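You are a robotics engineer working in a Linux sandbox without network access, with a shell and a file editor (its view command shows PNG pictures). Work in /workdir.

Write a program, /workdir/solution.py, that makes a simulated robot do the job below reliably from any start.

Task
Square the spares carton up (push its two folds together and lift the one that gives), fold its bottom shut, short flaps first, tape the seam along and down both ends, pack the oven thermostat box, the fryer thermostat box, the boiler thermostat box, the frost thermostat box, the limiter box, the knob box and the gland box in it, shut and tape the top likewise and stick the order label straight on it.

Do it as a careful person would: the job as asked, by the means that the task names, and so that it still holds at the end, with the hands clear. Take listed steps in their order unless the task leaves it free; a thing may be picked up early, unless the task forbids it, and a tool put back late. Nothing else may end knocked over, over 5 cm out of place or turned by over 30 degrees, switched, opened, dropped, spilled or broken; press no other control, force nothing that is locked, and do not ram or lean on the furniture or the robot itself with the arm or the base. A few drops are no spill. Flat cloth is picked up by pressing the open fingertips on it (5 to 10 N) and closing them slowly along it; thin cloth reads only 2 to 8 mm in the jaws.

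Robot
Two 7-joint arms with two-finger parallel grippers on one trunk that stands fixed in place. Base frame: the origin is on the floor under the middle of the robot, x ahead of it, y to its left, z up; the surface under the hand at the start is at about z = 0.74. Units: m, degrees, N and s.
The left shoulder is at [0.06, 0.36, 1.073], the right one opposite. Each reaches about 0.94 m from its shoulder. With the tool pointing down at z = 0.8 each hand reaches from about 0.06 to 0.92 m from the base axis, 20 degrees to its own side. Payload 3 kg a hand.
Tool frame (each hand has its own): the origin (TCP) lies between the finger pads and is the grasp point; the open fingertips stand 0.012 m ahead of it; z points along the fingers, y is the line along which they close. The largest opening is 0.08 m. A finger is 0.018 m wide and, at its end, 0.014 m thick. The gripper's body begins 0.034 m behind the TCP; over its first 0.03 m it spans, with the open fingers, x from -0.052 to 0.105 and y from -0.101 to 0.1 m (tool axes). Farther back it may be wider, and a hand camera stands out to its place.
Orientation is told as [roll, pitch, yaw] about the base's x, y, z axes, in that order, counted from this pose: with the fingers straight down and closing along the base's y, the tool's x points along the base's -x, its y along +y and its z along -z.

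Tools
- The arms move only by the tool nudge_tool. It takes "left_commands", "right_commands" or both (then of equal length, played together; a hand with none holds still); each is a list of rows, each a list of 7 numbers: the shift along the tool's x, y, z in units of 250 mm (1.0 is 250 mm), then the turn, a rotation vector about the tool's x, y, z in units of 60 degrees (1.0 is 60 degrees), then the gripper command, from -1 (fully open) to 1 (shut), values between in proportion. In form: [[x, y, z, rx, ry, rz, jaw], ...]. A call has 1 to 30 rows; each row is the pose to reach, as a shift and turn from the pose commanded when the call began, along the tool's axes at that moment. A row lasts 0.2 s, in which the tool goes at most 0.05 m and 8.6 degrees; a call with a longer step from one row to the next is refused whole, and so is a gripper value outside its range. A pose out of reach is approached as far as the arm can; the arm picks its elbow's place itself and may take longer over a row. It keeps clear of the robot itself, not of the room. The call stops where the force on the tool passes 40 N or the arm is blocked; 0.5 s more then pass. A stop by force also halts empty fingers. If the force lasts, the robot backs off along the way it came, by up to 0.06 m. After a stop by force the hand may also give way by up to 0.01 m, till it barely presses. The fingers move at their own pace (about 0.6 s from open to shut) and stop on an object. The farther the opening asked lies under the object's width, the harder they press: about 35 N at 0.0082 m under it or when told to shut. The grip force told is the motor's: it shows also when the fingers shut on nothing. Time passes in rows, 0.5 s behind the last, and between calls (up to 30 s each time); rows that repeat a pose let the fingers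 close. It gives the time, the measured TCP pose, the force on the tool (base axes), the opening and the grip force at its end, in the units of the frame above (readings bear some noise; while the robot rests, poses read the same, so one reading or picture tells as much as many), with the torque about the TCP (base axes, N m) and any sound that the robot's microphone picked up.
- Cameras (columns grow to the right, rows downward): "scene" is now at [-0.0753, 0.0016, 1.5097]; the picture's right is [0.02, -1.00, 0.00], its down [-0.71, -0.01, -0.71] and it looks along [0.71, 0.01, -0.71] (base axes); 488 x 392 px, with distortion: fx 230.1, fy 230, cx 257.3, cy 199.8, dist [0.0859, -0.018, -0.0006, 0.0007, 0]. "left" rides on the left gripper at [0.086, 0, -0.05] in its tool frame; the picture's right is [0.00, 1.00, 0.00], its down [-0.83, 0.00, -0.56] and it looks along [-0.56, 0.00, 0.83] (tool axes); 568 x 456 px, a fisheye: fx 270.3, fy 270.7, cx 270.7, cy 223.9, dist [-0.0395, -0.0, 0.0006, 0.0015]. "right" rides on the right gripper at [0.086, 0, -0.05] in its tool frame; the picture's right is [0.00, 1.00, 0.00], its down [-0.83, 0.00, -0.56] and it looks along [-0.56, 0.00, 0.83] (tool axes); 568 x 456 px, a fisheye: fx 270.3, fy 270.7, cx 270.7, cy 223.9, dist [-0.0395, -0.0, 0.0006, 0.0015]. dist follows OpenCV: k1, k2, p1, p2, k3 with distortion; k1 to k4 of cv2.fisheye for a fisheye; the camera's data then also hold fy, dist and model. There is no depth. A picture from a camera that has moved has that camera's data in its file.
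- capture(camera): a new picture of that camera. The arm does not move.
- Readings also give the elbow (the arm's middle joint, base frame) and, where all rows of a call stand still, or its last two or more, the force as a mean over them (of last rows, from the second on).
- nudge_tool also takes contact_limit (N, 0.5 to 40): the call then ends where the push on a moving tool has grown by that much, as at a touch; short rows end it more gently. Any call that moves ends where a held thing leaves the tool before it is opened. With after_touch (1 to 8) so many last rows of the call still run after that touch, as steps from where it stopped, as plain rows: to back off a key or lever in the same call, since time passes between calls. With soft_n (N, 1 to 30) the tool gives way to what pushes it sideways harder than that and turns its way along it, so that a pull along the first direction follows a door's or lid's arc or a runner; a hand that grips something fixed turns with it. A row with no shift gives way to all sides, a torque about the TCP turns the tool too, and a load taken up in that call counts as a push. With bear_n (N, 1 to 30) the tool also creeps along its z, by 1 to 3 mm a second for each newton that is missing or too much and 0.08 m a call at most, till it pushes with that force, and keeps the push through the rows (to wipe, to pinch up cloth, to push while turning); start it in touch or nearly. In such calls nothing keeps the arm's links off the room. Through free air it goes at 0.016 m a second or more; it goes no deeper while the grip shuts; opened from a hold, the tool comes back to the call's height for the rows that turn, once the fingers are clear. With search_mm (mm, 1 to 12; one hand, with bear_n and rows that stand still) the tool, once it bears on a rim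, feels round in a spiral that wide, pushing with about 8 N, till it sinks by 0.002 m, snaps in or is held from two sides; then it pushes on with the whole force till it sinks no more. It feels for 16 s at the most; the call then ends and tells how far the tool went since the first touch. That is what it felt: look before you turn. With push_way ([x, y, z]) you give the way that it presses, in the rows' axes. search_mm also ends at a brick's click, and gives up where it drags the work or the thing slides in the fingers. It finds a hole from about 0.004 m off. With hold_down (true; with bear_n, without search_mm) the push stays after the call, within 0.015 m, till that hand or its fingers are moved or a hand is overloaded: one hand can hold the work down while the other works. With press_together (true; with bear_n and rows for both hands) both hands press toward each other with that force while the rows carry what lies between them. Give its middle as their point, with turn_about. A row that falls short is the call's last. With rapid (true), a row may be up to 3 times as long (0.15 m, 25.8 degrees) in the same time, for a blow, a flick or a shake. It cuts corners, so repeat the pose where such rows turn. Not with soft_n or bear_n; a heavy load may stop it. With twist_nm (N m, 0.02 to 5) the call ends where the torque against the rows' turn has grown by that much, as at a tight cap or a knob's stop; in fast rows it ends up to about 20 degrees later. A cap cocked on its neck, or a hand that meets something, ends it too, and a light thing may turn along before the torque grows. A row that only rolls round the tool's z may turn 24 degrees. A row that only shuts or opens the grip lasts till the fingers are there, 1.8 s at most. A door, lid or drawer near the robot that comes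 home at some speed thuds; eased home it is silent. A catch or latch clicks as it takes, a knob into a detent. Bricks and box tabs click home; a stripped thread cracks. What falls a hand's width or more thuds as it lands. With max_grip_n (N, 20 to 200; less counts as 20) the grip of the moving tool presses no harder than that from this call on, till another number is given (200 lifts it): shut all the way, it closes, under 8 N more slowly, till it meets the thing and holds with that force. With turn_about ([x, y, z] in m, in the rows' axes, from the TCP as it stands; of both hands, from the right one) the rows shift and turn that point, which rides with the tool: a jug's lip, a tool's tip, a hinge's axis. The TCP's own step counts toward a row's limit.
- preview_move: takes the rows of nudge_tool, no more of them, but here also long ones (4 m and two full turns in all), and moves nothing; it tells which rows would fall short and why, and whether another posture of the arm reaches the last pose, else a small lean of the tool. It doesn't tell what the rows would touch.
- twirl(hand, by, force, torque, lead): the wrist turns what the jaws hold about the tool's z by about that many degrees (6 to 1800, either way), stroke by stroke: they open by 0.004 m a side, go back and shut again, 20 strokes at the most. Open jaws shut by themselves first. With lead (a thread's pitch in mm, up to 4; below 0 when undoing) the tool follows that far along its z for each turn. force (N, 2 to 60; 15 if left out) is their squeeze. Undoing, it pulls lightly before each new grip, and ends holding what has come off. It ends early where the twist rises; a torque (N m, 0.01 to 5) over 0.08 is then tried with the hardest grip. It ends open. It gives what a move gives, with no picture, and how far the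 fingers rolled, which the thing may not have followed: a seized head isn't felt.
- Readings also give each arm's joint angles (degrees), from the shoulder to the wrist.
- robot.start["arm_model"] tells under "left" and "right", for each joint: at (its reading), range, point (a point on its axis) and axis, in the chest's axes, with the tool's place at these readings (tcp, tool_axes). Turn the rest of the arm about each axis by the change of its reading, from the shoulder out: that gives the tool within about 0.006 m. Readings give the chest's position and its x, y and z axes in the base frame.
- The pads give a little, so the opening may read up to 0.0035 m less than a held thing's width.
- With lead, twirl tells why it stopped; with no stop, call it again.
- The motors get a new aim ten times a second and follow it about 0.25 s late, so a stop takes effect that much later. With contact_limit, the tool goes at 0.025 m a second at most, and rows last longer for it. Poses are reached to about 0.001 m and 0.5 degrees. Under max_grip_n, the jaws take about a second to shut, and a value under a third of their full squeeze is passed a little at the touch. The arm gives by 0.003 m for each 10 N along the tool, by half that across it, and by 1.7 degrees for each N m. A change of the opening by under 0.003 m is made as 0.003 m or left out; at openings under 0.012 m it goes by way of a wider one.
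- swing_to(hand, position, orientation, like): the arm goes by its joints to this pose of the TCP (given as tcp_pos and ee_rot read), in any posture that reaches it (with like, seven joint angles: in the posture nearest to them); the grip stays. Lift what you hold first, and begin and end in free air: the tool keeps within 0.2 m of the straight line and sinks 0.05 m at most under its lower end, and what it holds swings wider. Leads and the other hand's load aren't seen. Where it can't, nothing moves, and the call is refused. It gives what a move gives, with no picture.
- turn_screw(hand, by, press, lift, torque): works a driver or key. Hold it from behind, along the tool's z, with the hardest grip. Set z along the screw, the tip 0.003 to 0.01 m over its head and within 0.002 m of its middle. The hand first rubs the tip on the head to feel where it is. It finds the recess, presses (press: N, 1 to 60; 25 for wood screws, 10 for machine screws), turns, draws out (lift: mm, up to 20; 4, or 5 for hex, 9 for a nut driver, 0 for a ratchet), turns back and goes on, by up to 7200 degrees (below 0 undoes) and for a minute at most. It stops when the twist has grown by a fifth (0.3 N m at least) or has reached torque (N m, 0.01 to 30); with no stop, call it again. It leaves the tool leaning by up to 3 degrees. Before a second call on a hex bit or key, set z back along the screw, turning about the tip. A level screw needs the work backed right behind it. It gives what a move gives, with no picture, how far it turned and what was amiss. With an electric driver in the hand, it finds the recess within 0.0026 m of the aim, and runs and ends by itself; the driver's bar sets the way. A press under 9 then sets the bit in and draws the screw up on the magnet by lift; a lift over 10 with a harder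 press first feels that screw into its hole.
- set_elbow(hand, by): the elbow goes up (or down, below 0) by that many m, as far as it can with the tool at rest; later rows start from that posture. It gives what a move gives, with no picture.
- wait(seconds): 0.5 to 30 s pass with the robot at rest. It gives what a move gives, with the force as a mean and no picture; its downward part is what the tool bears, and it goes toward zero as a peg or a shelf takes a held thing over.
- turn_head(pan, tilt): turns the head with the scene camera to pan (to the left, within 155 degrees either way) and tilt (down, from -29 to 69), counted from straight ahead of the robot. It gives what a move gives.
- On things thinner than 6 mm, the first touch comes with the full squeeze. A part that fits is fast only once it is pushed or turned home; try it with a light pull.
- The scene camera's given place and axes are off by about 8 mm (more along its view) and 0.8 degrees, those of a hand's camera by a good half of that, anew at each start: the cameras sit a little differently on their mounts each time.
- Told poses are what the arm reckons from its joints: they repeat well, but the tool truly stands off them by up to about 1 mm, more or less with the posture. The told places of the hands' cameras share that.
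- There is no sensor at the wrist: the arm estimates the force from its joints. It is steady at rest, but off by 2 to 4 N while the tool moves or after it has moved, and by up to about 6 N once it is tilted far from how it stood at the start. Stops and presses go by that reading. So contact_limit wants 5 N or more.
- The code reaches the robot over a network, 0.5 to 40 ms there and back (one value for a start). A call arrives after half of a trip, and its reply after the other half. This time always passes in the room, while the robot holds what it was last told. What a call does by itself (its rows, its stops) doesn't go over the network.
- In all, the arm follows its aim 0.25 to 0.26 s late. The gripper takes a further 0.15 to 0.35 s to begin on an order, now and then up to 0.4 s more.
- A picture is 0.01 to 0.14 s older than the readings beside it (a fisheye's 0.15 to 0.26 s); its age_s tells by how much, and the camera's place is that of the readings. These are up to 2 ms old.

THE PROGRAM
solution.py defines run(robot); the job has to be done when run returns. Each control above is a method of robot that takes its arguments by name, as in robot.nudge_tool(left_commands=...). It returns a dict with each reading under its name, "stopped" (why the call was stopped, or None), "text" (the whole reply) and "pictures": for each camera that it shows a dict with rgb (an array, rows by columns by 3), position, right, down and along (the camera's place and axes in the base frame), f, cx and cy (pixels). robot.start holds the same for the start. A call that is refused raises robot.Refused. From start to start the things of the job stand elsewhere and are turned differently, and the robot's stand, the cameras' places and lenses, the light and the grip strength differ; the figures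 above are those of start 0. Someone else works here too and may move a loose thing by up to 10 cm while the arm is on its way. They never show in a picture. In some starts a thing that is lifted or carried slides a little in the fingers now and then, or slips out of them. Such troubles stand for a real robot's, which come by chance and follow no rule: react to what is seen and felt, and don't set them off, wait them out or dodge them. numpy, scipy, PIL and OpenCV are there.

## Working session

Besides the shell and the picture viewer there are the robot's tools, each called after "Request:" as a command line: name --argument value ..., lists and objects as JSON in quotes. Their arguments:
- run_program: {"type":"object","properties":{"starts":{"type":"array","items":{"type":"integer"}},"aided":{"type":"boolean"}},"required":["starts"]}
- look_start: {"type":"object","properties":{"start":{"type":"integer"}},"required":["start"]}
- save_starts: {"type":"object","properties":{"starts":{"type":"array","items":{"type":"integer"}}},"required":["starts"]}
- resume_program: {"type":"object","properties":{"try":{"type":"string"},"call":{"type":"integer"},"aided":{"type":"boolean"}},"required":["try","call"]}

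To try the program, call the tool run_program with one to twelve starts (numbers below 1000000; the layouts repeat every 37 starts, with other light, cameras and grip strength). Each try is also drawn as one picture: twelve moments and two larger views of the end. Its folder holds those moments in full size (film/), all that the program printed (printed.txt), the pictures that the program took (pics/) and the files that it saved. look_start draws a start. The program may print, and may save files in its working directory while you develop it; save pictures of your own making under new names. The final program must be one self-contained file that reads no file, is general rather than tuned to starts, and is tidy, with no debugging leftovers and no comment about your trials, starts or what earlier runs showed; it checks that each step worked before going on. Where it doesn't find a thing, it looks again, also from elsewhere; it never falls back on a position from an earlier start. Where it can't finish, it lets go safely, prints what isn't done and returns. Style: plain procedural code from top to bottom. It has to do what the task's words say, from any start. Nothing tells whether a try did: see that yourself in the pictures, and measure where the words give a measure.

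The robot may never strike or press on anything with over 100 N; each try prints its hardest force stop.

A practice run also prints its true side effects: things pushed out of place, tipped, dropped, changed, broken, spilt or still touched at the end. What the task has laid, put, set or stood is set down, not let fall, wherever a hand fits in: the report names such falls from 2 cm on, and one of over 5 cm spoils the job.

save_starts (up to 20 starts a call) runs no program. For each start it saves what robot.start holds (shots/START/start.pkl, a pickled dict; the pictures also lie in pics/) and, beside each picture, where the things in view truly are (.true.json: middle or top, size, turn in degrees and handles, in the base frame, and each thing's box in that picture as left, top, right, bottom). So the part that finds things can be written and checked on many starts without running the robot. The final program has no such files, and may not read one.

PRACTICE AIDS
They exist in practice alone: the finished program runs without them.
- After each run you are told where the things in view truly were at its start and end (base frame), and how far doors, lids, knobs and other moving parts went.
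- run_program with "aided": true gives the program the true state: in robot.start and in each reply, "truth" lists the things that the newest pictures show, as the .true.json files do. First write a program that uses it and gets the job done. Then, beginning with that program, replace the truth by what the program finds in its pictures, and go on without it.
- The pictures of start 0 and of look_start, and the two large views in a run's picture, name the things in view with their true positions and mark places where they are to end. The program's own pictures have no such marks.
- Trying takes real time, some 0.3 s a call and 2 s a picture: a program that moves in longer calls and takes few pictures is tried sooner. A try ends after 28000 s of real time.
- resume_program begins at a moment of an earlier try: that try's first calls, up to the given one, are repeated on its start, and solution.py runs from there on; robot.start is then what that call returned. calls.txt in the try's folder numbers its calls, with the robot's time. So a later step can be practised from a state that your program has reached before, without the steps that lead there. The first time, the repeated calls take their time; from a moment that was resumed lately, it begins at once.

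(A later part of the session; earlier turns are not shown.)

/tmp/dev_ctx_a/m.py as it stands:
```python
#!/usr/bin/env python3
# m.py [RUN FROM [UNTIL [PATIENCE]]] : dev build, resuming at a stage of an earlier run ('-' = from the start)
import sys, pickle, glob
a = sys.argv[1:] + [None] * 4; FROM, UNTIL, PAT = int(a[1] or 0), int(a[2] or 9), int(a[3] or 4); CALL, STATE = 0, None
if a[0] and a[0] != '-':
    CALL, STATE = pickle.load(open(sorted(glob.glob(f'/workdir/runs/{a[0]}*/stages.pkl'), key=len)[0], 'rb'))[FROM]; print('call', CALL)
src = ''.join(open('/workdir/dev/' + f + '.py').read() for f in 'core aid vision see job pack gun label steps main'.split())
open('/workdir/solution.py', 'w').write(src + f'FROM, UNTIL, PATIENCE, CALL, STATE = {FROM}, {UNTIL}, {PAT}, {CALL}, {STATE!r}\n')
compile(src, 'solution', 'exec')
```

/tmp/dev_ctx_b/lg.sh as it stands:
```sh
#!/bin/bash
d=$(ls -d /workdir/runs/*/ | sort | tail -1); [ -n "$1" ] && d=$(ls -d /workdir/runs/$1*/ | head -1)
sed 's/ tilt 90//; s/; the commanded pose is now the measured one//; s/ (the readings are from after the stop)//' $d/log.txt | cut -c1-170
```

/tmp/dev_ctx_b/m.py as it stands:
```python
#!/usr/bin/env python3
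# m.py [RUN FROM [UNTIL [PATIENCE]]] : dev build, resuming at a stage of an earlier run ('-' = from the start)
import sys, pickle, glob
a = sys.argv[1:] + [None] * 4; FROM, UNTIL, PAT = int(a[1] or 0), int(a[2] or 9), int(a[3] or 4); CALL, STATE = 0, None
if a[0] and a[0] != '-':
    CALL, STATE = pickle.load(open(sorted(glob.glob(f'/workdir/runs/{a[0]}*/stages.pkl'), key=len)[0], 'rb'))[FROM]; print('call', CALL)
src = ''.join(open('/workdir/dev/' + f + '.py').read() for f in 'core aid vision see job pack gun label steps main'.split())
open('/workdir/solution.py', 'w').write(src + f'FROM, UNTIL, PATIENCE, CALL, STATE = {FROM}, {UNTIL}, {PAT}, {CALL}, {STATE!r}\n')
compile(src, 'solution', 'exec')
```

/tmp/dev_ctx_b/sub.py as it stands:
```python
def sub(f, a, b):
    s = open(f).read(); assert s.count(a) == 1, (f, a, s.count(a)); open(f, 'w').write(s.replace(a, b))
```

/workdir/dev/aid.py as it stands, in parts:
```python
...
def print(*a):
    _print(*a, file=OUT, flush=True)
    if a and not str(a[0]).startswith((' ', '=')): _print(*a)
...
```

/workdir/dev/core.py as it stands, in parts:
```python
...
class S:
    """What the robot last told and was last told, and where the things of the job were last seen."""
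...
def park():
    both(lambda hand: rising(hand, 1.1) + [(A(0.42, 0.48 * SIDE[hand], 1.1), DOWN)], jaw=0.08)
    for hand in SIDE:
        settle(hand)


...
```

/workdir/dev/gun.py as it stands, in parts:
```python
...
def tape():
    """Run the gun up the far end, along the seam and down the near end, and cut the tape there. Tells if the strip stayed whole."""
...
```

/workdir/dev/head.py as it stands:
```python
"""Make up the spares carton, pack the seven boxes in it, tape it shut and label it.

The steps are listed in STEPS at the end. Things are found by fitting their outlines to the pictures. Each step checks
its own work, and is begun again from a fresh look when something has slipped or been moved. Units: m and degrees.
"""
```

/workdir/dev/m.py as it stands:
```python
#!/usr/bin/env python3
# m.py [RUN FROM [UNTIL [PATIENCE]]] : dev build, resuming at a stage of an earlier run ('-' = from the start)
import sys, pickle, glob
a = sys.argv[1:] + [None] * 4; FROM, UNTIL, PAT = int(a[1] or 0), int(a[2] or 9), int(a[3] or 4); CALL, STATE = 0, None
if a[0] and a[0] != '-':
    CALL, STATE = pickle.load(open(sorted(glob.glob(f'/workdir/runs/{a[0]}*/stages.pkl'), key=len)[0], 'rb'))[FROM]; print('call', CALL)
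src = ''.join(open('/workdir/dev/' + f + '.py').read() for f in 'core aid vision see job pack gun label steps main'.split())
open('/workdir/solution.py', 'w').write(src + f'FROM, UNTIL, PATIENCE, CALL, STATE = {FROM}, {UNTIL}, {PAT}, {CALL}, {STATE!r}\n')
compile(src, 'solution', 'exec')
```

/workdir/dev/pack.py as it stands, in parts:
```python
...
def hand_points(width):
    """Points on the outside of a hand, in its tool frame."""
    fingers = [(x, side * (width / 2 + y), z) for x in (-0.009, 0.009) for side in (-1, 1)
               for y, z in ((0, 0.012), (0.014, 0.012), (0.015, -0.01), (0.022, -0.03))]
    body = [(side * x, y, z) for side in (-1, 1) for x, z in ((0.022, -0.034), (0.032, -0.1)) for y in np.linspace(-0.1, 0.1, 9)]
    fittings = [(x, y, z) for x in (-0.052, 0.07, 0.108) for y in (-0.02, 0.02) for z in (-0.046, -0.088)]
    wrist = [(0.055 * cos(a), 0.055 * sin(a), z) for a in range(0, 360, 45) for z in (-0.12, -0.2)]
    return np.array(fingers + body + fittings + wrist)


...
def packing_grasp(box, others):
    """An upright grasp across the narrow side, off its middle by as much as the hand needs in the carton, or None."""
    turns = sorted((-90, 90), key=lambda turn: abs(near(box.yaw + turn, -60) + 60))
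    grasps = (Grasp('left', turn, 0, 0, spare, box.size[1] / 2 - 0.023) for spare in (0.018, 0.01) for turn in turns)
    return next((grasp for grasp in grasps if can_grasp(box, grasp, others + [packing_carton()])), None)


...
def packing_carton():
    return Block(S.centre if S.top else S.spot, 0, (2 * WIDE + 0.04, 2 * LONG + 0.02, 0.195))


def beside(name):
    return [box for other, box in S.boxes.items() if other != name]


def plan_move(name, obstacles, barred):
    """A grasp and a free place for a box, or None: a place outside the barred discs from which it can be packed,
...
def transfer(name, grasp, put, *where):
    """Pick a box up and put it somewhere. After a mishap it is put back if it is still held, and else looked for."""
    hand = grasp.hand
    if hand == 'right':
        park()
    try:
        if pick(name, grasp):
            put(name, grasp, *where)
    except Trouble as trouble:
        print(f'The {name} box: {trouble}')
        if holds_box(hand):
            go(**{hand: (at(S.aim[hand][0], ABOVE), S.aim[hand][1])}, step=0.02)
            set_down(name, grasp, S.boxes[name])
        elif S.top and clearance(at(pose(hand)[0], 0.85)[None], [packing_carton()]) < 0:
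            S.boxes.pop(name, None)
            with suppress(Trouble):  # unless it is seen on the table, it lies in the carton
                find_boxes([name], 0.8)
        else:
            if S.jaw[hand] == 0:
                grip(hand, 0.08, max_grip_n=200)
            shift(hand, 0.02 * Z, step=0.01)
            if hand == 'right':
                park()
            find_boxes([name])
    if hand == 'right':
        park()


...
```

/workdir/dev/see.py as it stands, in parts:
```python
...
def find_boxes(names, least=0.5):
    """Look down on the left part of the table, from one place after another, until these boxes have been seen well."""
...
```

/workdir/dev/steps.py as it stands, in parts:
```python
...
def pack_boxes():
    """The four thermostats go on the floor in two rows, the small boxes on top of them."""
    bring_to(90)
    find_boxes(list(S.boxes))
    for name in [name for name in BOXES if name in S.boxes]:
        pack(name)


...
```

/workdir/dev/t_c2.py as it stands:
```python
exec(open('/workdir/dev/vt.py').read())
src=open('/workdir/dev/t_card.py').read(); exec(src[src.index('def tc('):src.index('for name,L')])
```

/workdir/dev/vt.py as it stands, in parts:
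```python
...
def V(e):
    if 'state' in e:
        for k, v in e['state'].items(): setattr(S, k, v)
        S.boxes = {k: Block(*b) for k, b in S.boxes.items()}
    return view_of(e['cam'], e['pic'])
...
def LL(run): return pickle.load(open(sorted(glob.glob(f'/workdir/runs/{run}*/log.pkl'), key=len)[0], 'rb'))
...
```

View /workdir/view/a.png

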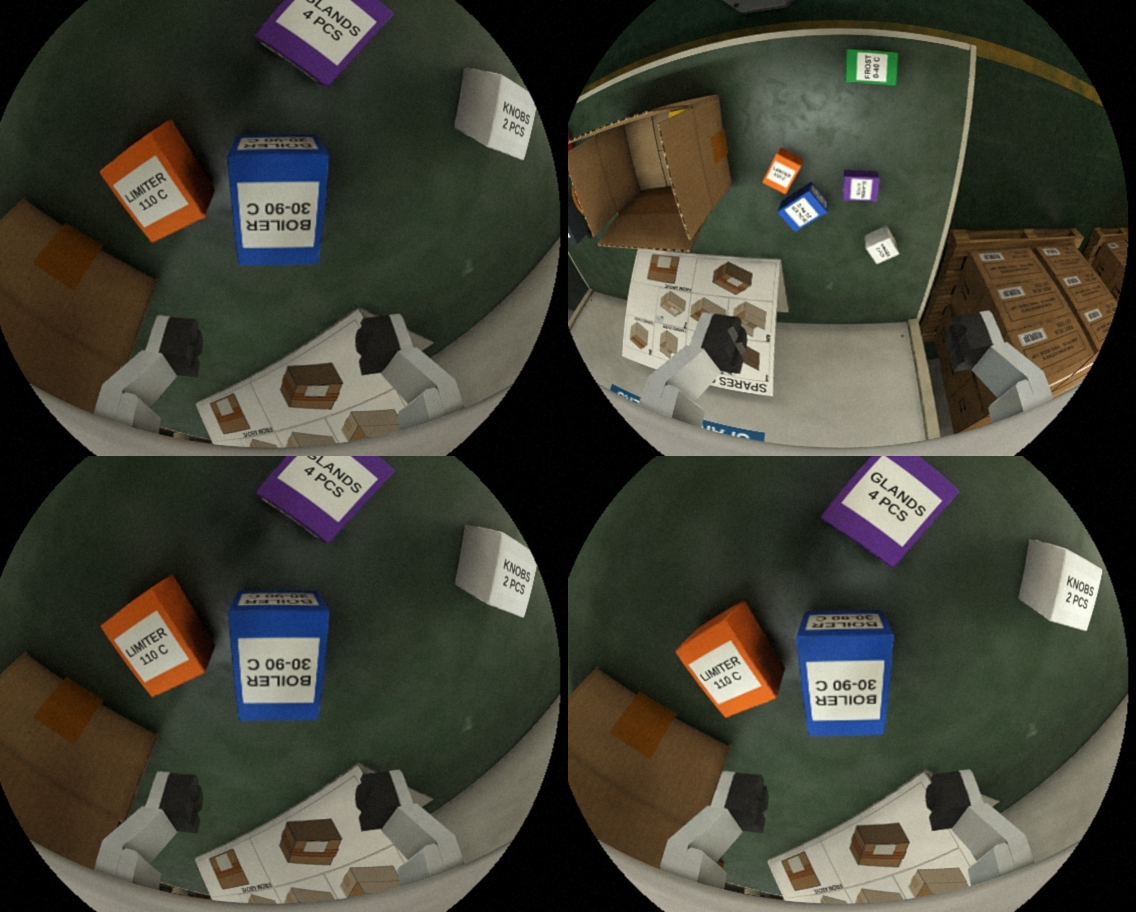

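```bash
cd /workdir/dev; cat > e.py <<'E'
from sub import sub
sub('pack.py', "for x in (-0.009, 0.009) for side in (-1, 1)\n", "for x in np.linspace(-0.009, 0.009, 5) for side in (-1, 1)\n")
sub('pack.py', """                park()
            find_boxes([name])
""", """                park()
            find_boxes(list(S.boxes))
""")
E
PYTHONPATH=. python3 e.py
cat > t.py <<'E'
exec(open('vt.py').read())
L=LL('141_start434'); V(L[60]); t=time.time()
print(packing_grasp(S.boxes['boiler thermostat'],beside('boiler thermostat')), plan_move('boiler thermostat',[packing_carton()],[(S.centre,0.265)]), time.time()-t)
E
python3 t.py; for r in 432 433 438 437; do ./lg.sh 141_start$r | grep -B3 -A5 "^The .* box:\|^put_gun" | cut -c1-150; echo; done; ./lg.sh 141_start419 | grep -c BOX;  ./lg.sh 141_start419 | grep "BOX\|seam\|shorts\|flaps" | cut -c1-100
```

```text
None (Grasp(hand='left', turn=-90, lean=0, skew=0, spare=0.018, offset=-0.02), Block(centre=array([0.615, 0.44 , 0.   ]), yaw=0, size=(0.052, 0.074, 0.04))) 0.3254261016845703
   settle left (array([  10.,   39.,   40.,   80.,  -43.,   94., -124.]), array([  20.,   35.,   25.,   81.,  -35.,   90., -129.])) [-0 0 0]
   set 0.0507 -0.0007 False
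   gripped boiler thermostat 0.0 571.6
The boiler thermostat box: the boiler thermostat box is not in the jaws
   BOX boiler thermostat 0.94 [833 396] err [2 -4] -3 False 0 62
   move boiler thermostat ('left', 0, 0, 0, 0.018, 0)
   gripped boiler thermostat 0.0725 589.5
   BOX boiler thermostat 1.00 [637 374] err [2 -1] -1 False 0 64
   gripped boiler thermostat 0.0512 615.7

   gripped fryer thermostat 0.0725 84.2
   move boiler thermostat (('left', -90, 15, 0, 0.018, 0), '[835 300 0]', 0)
   gripped boiler thermostat 0.0 113.1
The boiler thermostat box: the boiler thermostat box is not in the jaws
   move boiler thermostat (('left', -90, 28, 0, 0.018, 0), '[835 300 0]', 30)
   gripped boiler thermostat 0.0509 133.8
   gun [616 -412] 2.8 1.00 err [1 0] -0.2
   label [773 -558] 5.0 1.00 err [-2 0] 0.0
   settle left (array([-15.,  23.,  35., 127., -10.,  30., -54.]), array([ 21.,  19.,   0., 127.,  15.,  31., -72.])) [-0 -0 -0]
--
   settle left (array([ 35.,  41.,   2.,  68., -25.,  90.,  41.]), array([ 28.,  42.,  13.,  67., -31.,  92.,  44.])) [-0 0 0]
   set 0.0509 0.0029 False
   gripped fryer thermostat 0.0509 562.0
The fryer thermostat box: stopped in row 4 (left hand): the held thing left the tool
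   gripped fryer thermostat 0.0508 582.2
   carton [-3 -3] 90.5 sk-1 0.91 err [-2 -0] -0.5
   settle left (array([  12.,   37.,   37.,   82.,  -41.,   93., -125.]), array([  20.,   35.,   26.,   82.,  -35.,   90., -128.])) [0 -1 0]
   set 0.0508 0.0064 True
   gripped boiler thermostat 0.0509 614.9

   carton [1 1] 89.6 sk-0 1.00 err [0 2] -0.4
   settle left (array([-37.,  -4.,  40., 112.,   3.,  71.,   2.]), array([  4.,  -3.,  -0., 112.,  -0.,  71.,   4.])) [-0 0 -0]
   gripped oven thermostat 0.0 454.0
The oven thermostat box: the oven thermostat box is not in the jaws
   move oven thermostat ('left', 180, 0, 0, 0.018, 0)
   gripped oven thermostat 0.0725 471.6
   BOX oven thermostat 0.82 [673 509] err [-2 -0] -0 False 0 56
   gripped oven thermostat 0.0507 495.1
   carton [0 2] 90.1 sk-0 0.95 err [-1 4] 0.1

== 1 square the carton up call 33 t 53
   move oven thermostat (('left', -90, 0, 0, 0.018, 0), '[735 245 0]', 0)
   gripped oven thermostat 0.0507 70.2
The oven thermostat box: stopped in row 7 (left hand): the held thing left the tool
   move oven thermostat (('left', -90, 0, 0, 0.018, 0), '[735 245 0]', 0)
   gripped oven thermostat 0.0507 91.2
   gun [615 -365] 5.8 0.97 err [0 2] -0.2
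   label [750 -529] -10.0 1.00 err [-3 1] -0.0
   gun off ('[0 -20 0]', np.float64(0.0))
--
   [-169.   30.] [8. 0.] 0.0221 [ 0.3 -0.6  1.7]  | 30 -13 -2 138 91 53 52
   taped F [1 -1 5] [-1 -4 -4] lag [1 0 -0] [-0 -1 2] th=90 lbf=90 rbf=90 fbf=90 bbf=90 [635 -96 876] -1.0
   whole True
put_gun_back: stopped in row 24 (right hand): the held thing left the tool
   TROUBLE call 203 t 390 ['put_gun_back:1523', 'lay_gun_down:1509', 'go:166'] qL[ -2 17 23 119 72 51 55] qR[ 11  6 -11 138 10 17 -14]
   gun [627 -427] 1.1 0.98 err [0 2] -0.9
   label [750 -529] -10.1 1.00 err [-3 1] -0.1
   carton [0 2] -0.9 sk-1 1.00 err [-1 1] 0.1
   seam (-0.11, 0) 1.0 0.79/0.48 0.80/0.49
--
   set 0.051 -0.0015 False
   gripped fryer thermostat 0.0507 567.3
   carton [1 3] 90.2 sk1 0.97 err [-0 2] 0.2
The fryer thermostat box: stopped in row 8 (left hand): the held thing left the tool
   gripped fryer thermostat 0.0507 588.4
   carton [1 3] 90.2 sk1 0.98 err [-0 2] 0.2
   settle left (array([  10.,   38.,   40.,   81.,  -43.,   94., -125.]), array([  19.,   34.,   26.,   82.,  -35.,   90., -129.])) [0 0 -0]
   set 0.0507 -0.0012 False
   gripped boiler thermostat 0.0507 619.5

4
   BOX limiter 0.67 [733 446] err [-18 -10] -5 False 0 11
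   BOX gland 0.91 [924 363] err [-6 0] -2 False 0 11
   BOX fryer thermostat 1.00 [889 163] err [-3 1] 0 False 0 14
   BOX gland 0.73 [927 362] err [-3 -1] 1 False 0 15
   shorts [0.05 0.03]
   shorts [0.03 0.02]
   flaps [ 1. -0.] {'rbf': 48, 'lbf': 48}
   shorts [2.36 2.32]
   flaps [43. -0.] {'rbf': 86, 'lbf': 87}
   shorts [2.55 2.41]
   flaps [43. 44.] {'rbf': 87, 'lbf': 87}
   seam (-0.11, 0) 1.0 0.79/0.48 0.80/0.51
   seam (0.124, -0.012) 1.0 0.74/0.56
   seam (-0.124, -0.012) 1.0 0.84/0.57
   shorts [0.07 0.05]
   flaps [ -7. -10.] {'rtf': -1, 'ltf': 0, 'btf': -8, 'ftf': -9}
   shorts [0.64 1.85]
   flaps [ 43. -10.] {'ltf': 86, 'rtf': 87, 'btf': 42, 'ftf': -9}
   shorts [0.9  1.99]
   flaps [36. 43.] {'rtf': 87, 'ltf': 87, 'btf': 35, 'ftf': 43}
   seam (-0.11, 0) 1.0 0.78/0.48 0.83/0.52
   seam (0.124, -0.012) 1.0 0.76/0.56
   seam (-0.124, -0.012) 1.0 0.85/0.57
```

```bash
cd /workdir/dev; timeout 560 python3 t_stress.py 0 7 '141_start4[123]*' 2>&1 | tail -20
```

```text
141_start419 label120:False
141_start432 pick13:boi1.00/5
{'flat': '0/10', 'cams': '0/10', 'corner': '0/10', 'find_boxes': '0/136', 'pick': '1/105', 'gun': '0/43', 'folds': '0/10', 'find_carton': '0/231', 'slide': '0/20', 'seam': '0/20', 'end': '0/40', 'shorts': '0/61', 'longs': '0/61', 'stow': '0/71', 'label_on_carton': '0/29', 'label': '1/11', 'lay_label': '0/12'}
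```

```bash
cd /workdir/dev; ./b.py; ./m.py - 0 9 4
```

```text
unused set()
1727 lines; longest 140 ; over 140: 0
```

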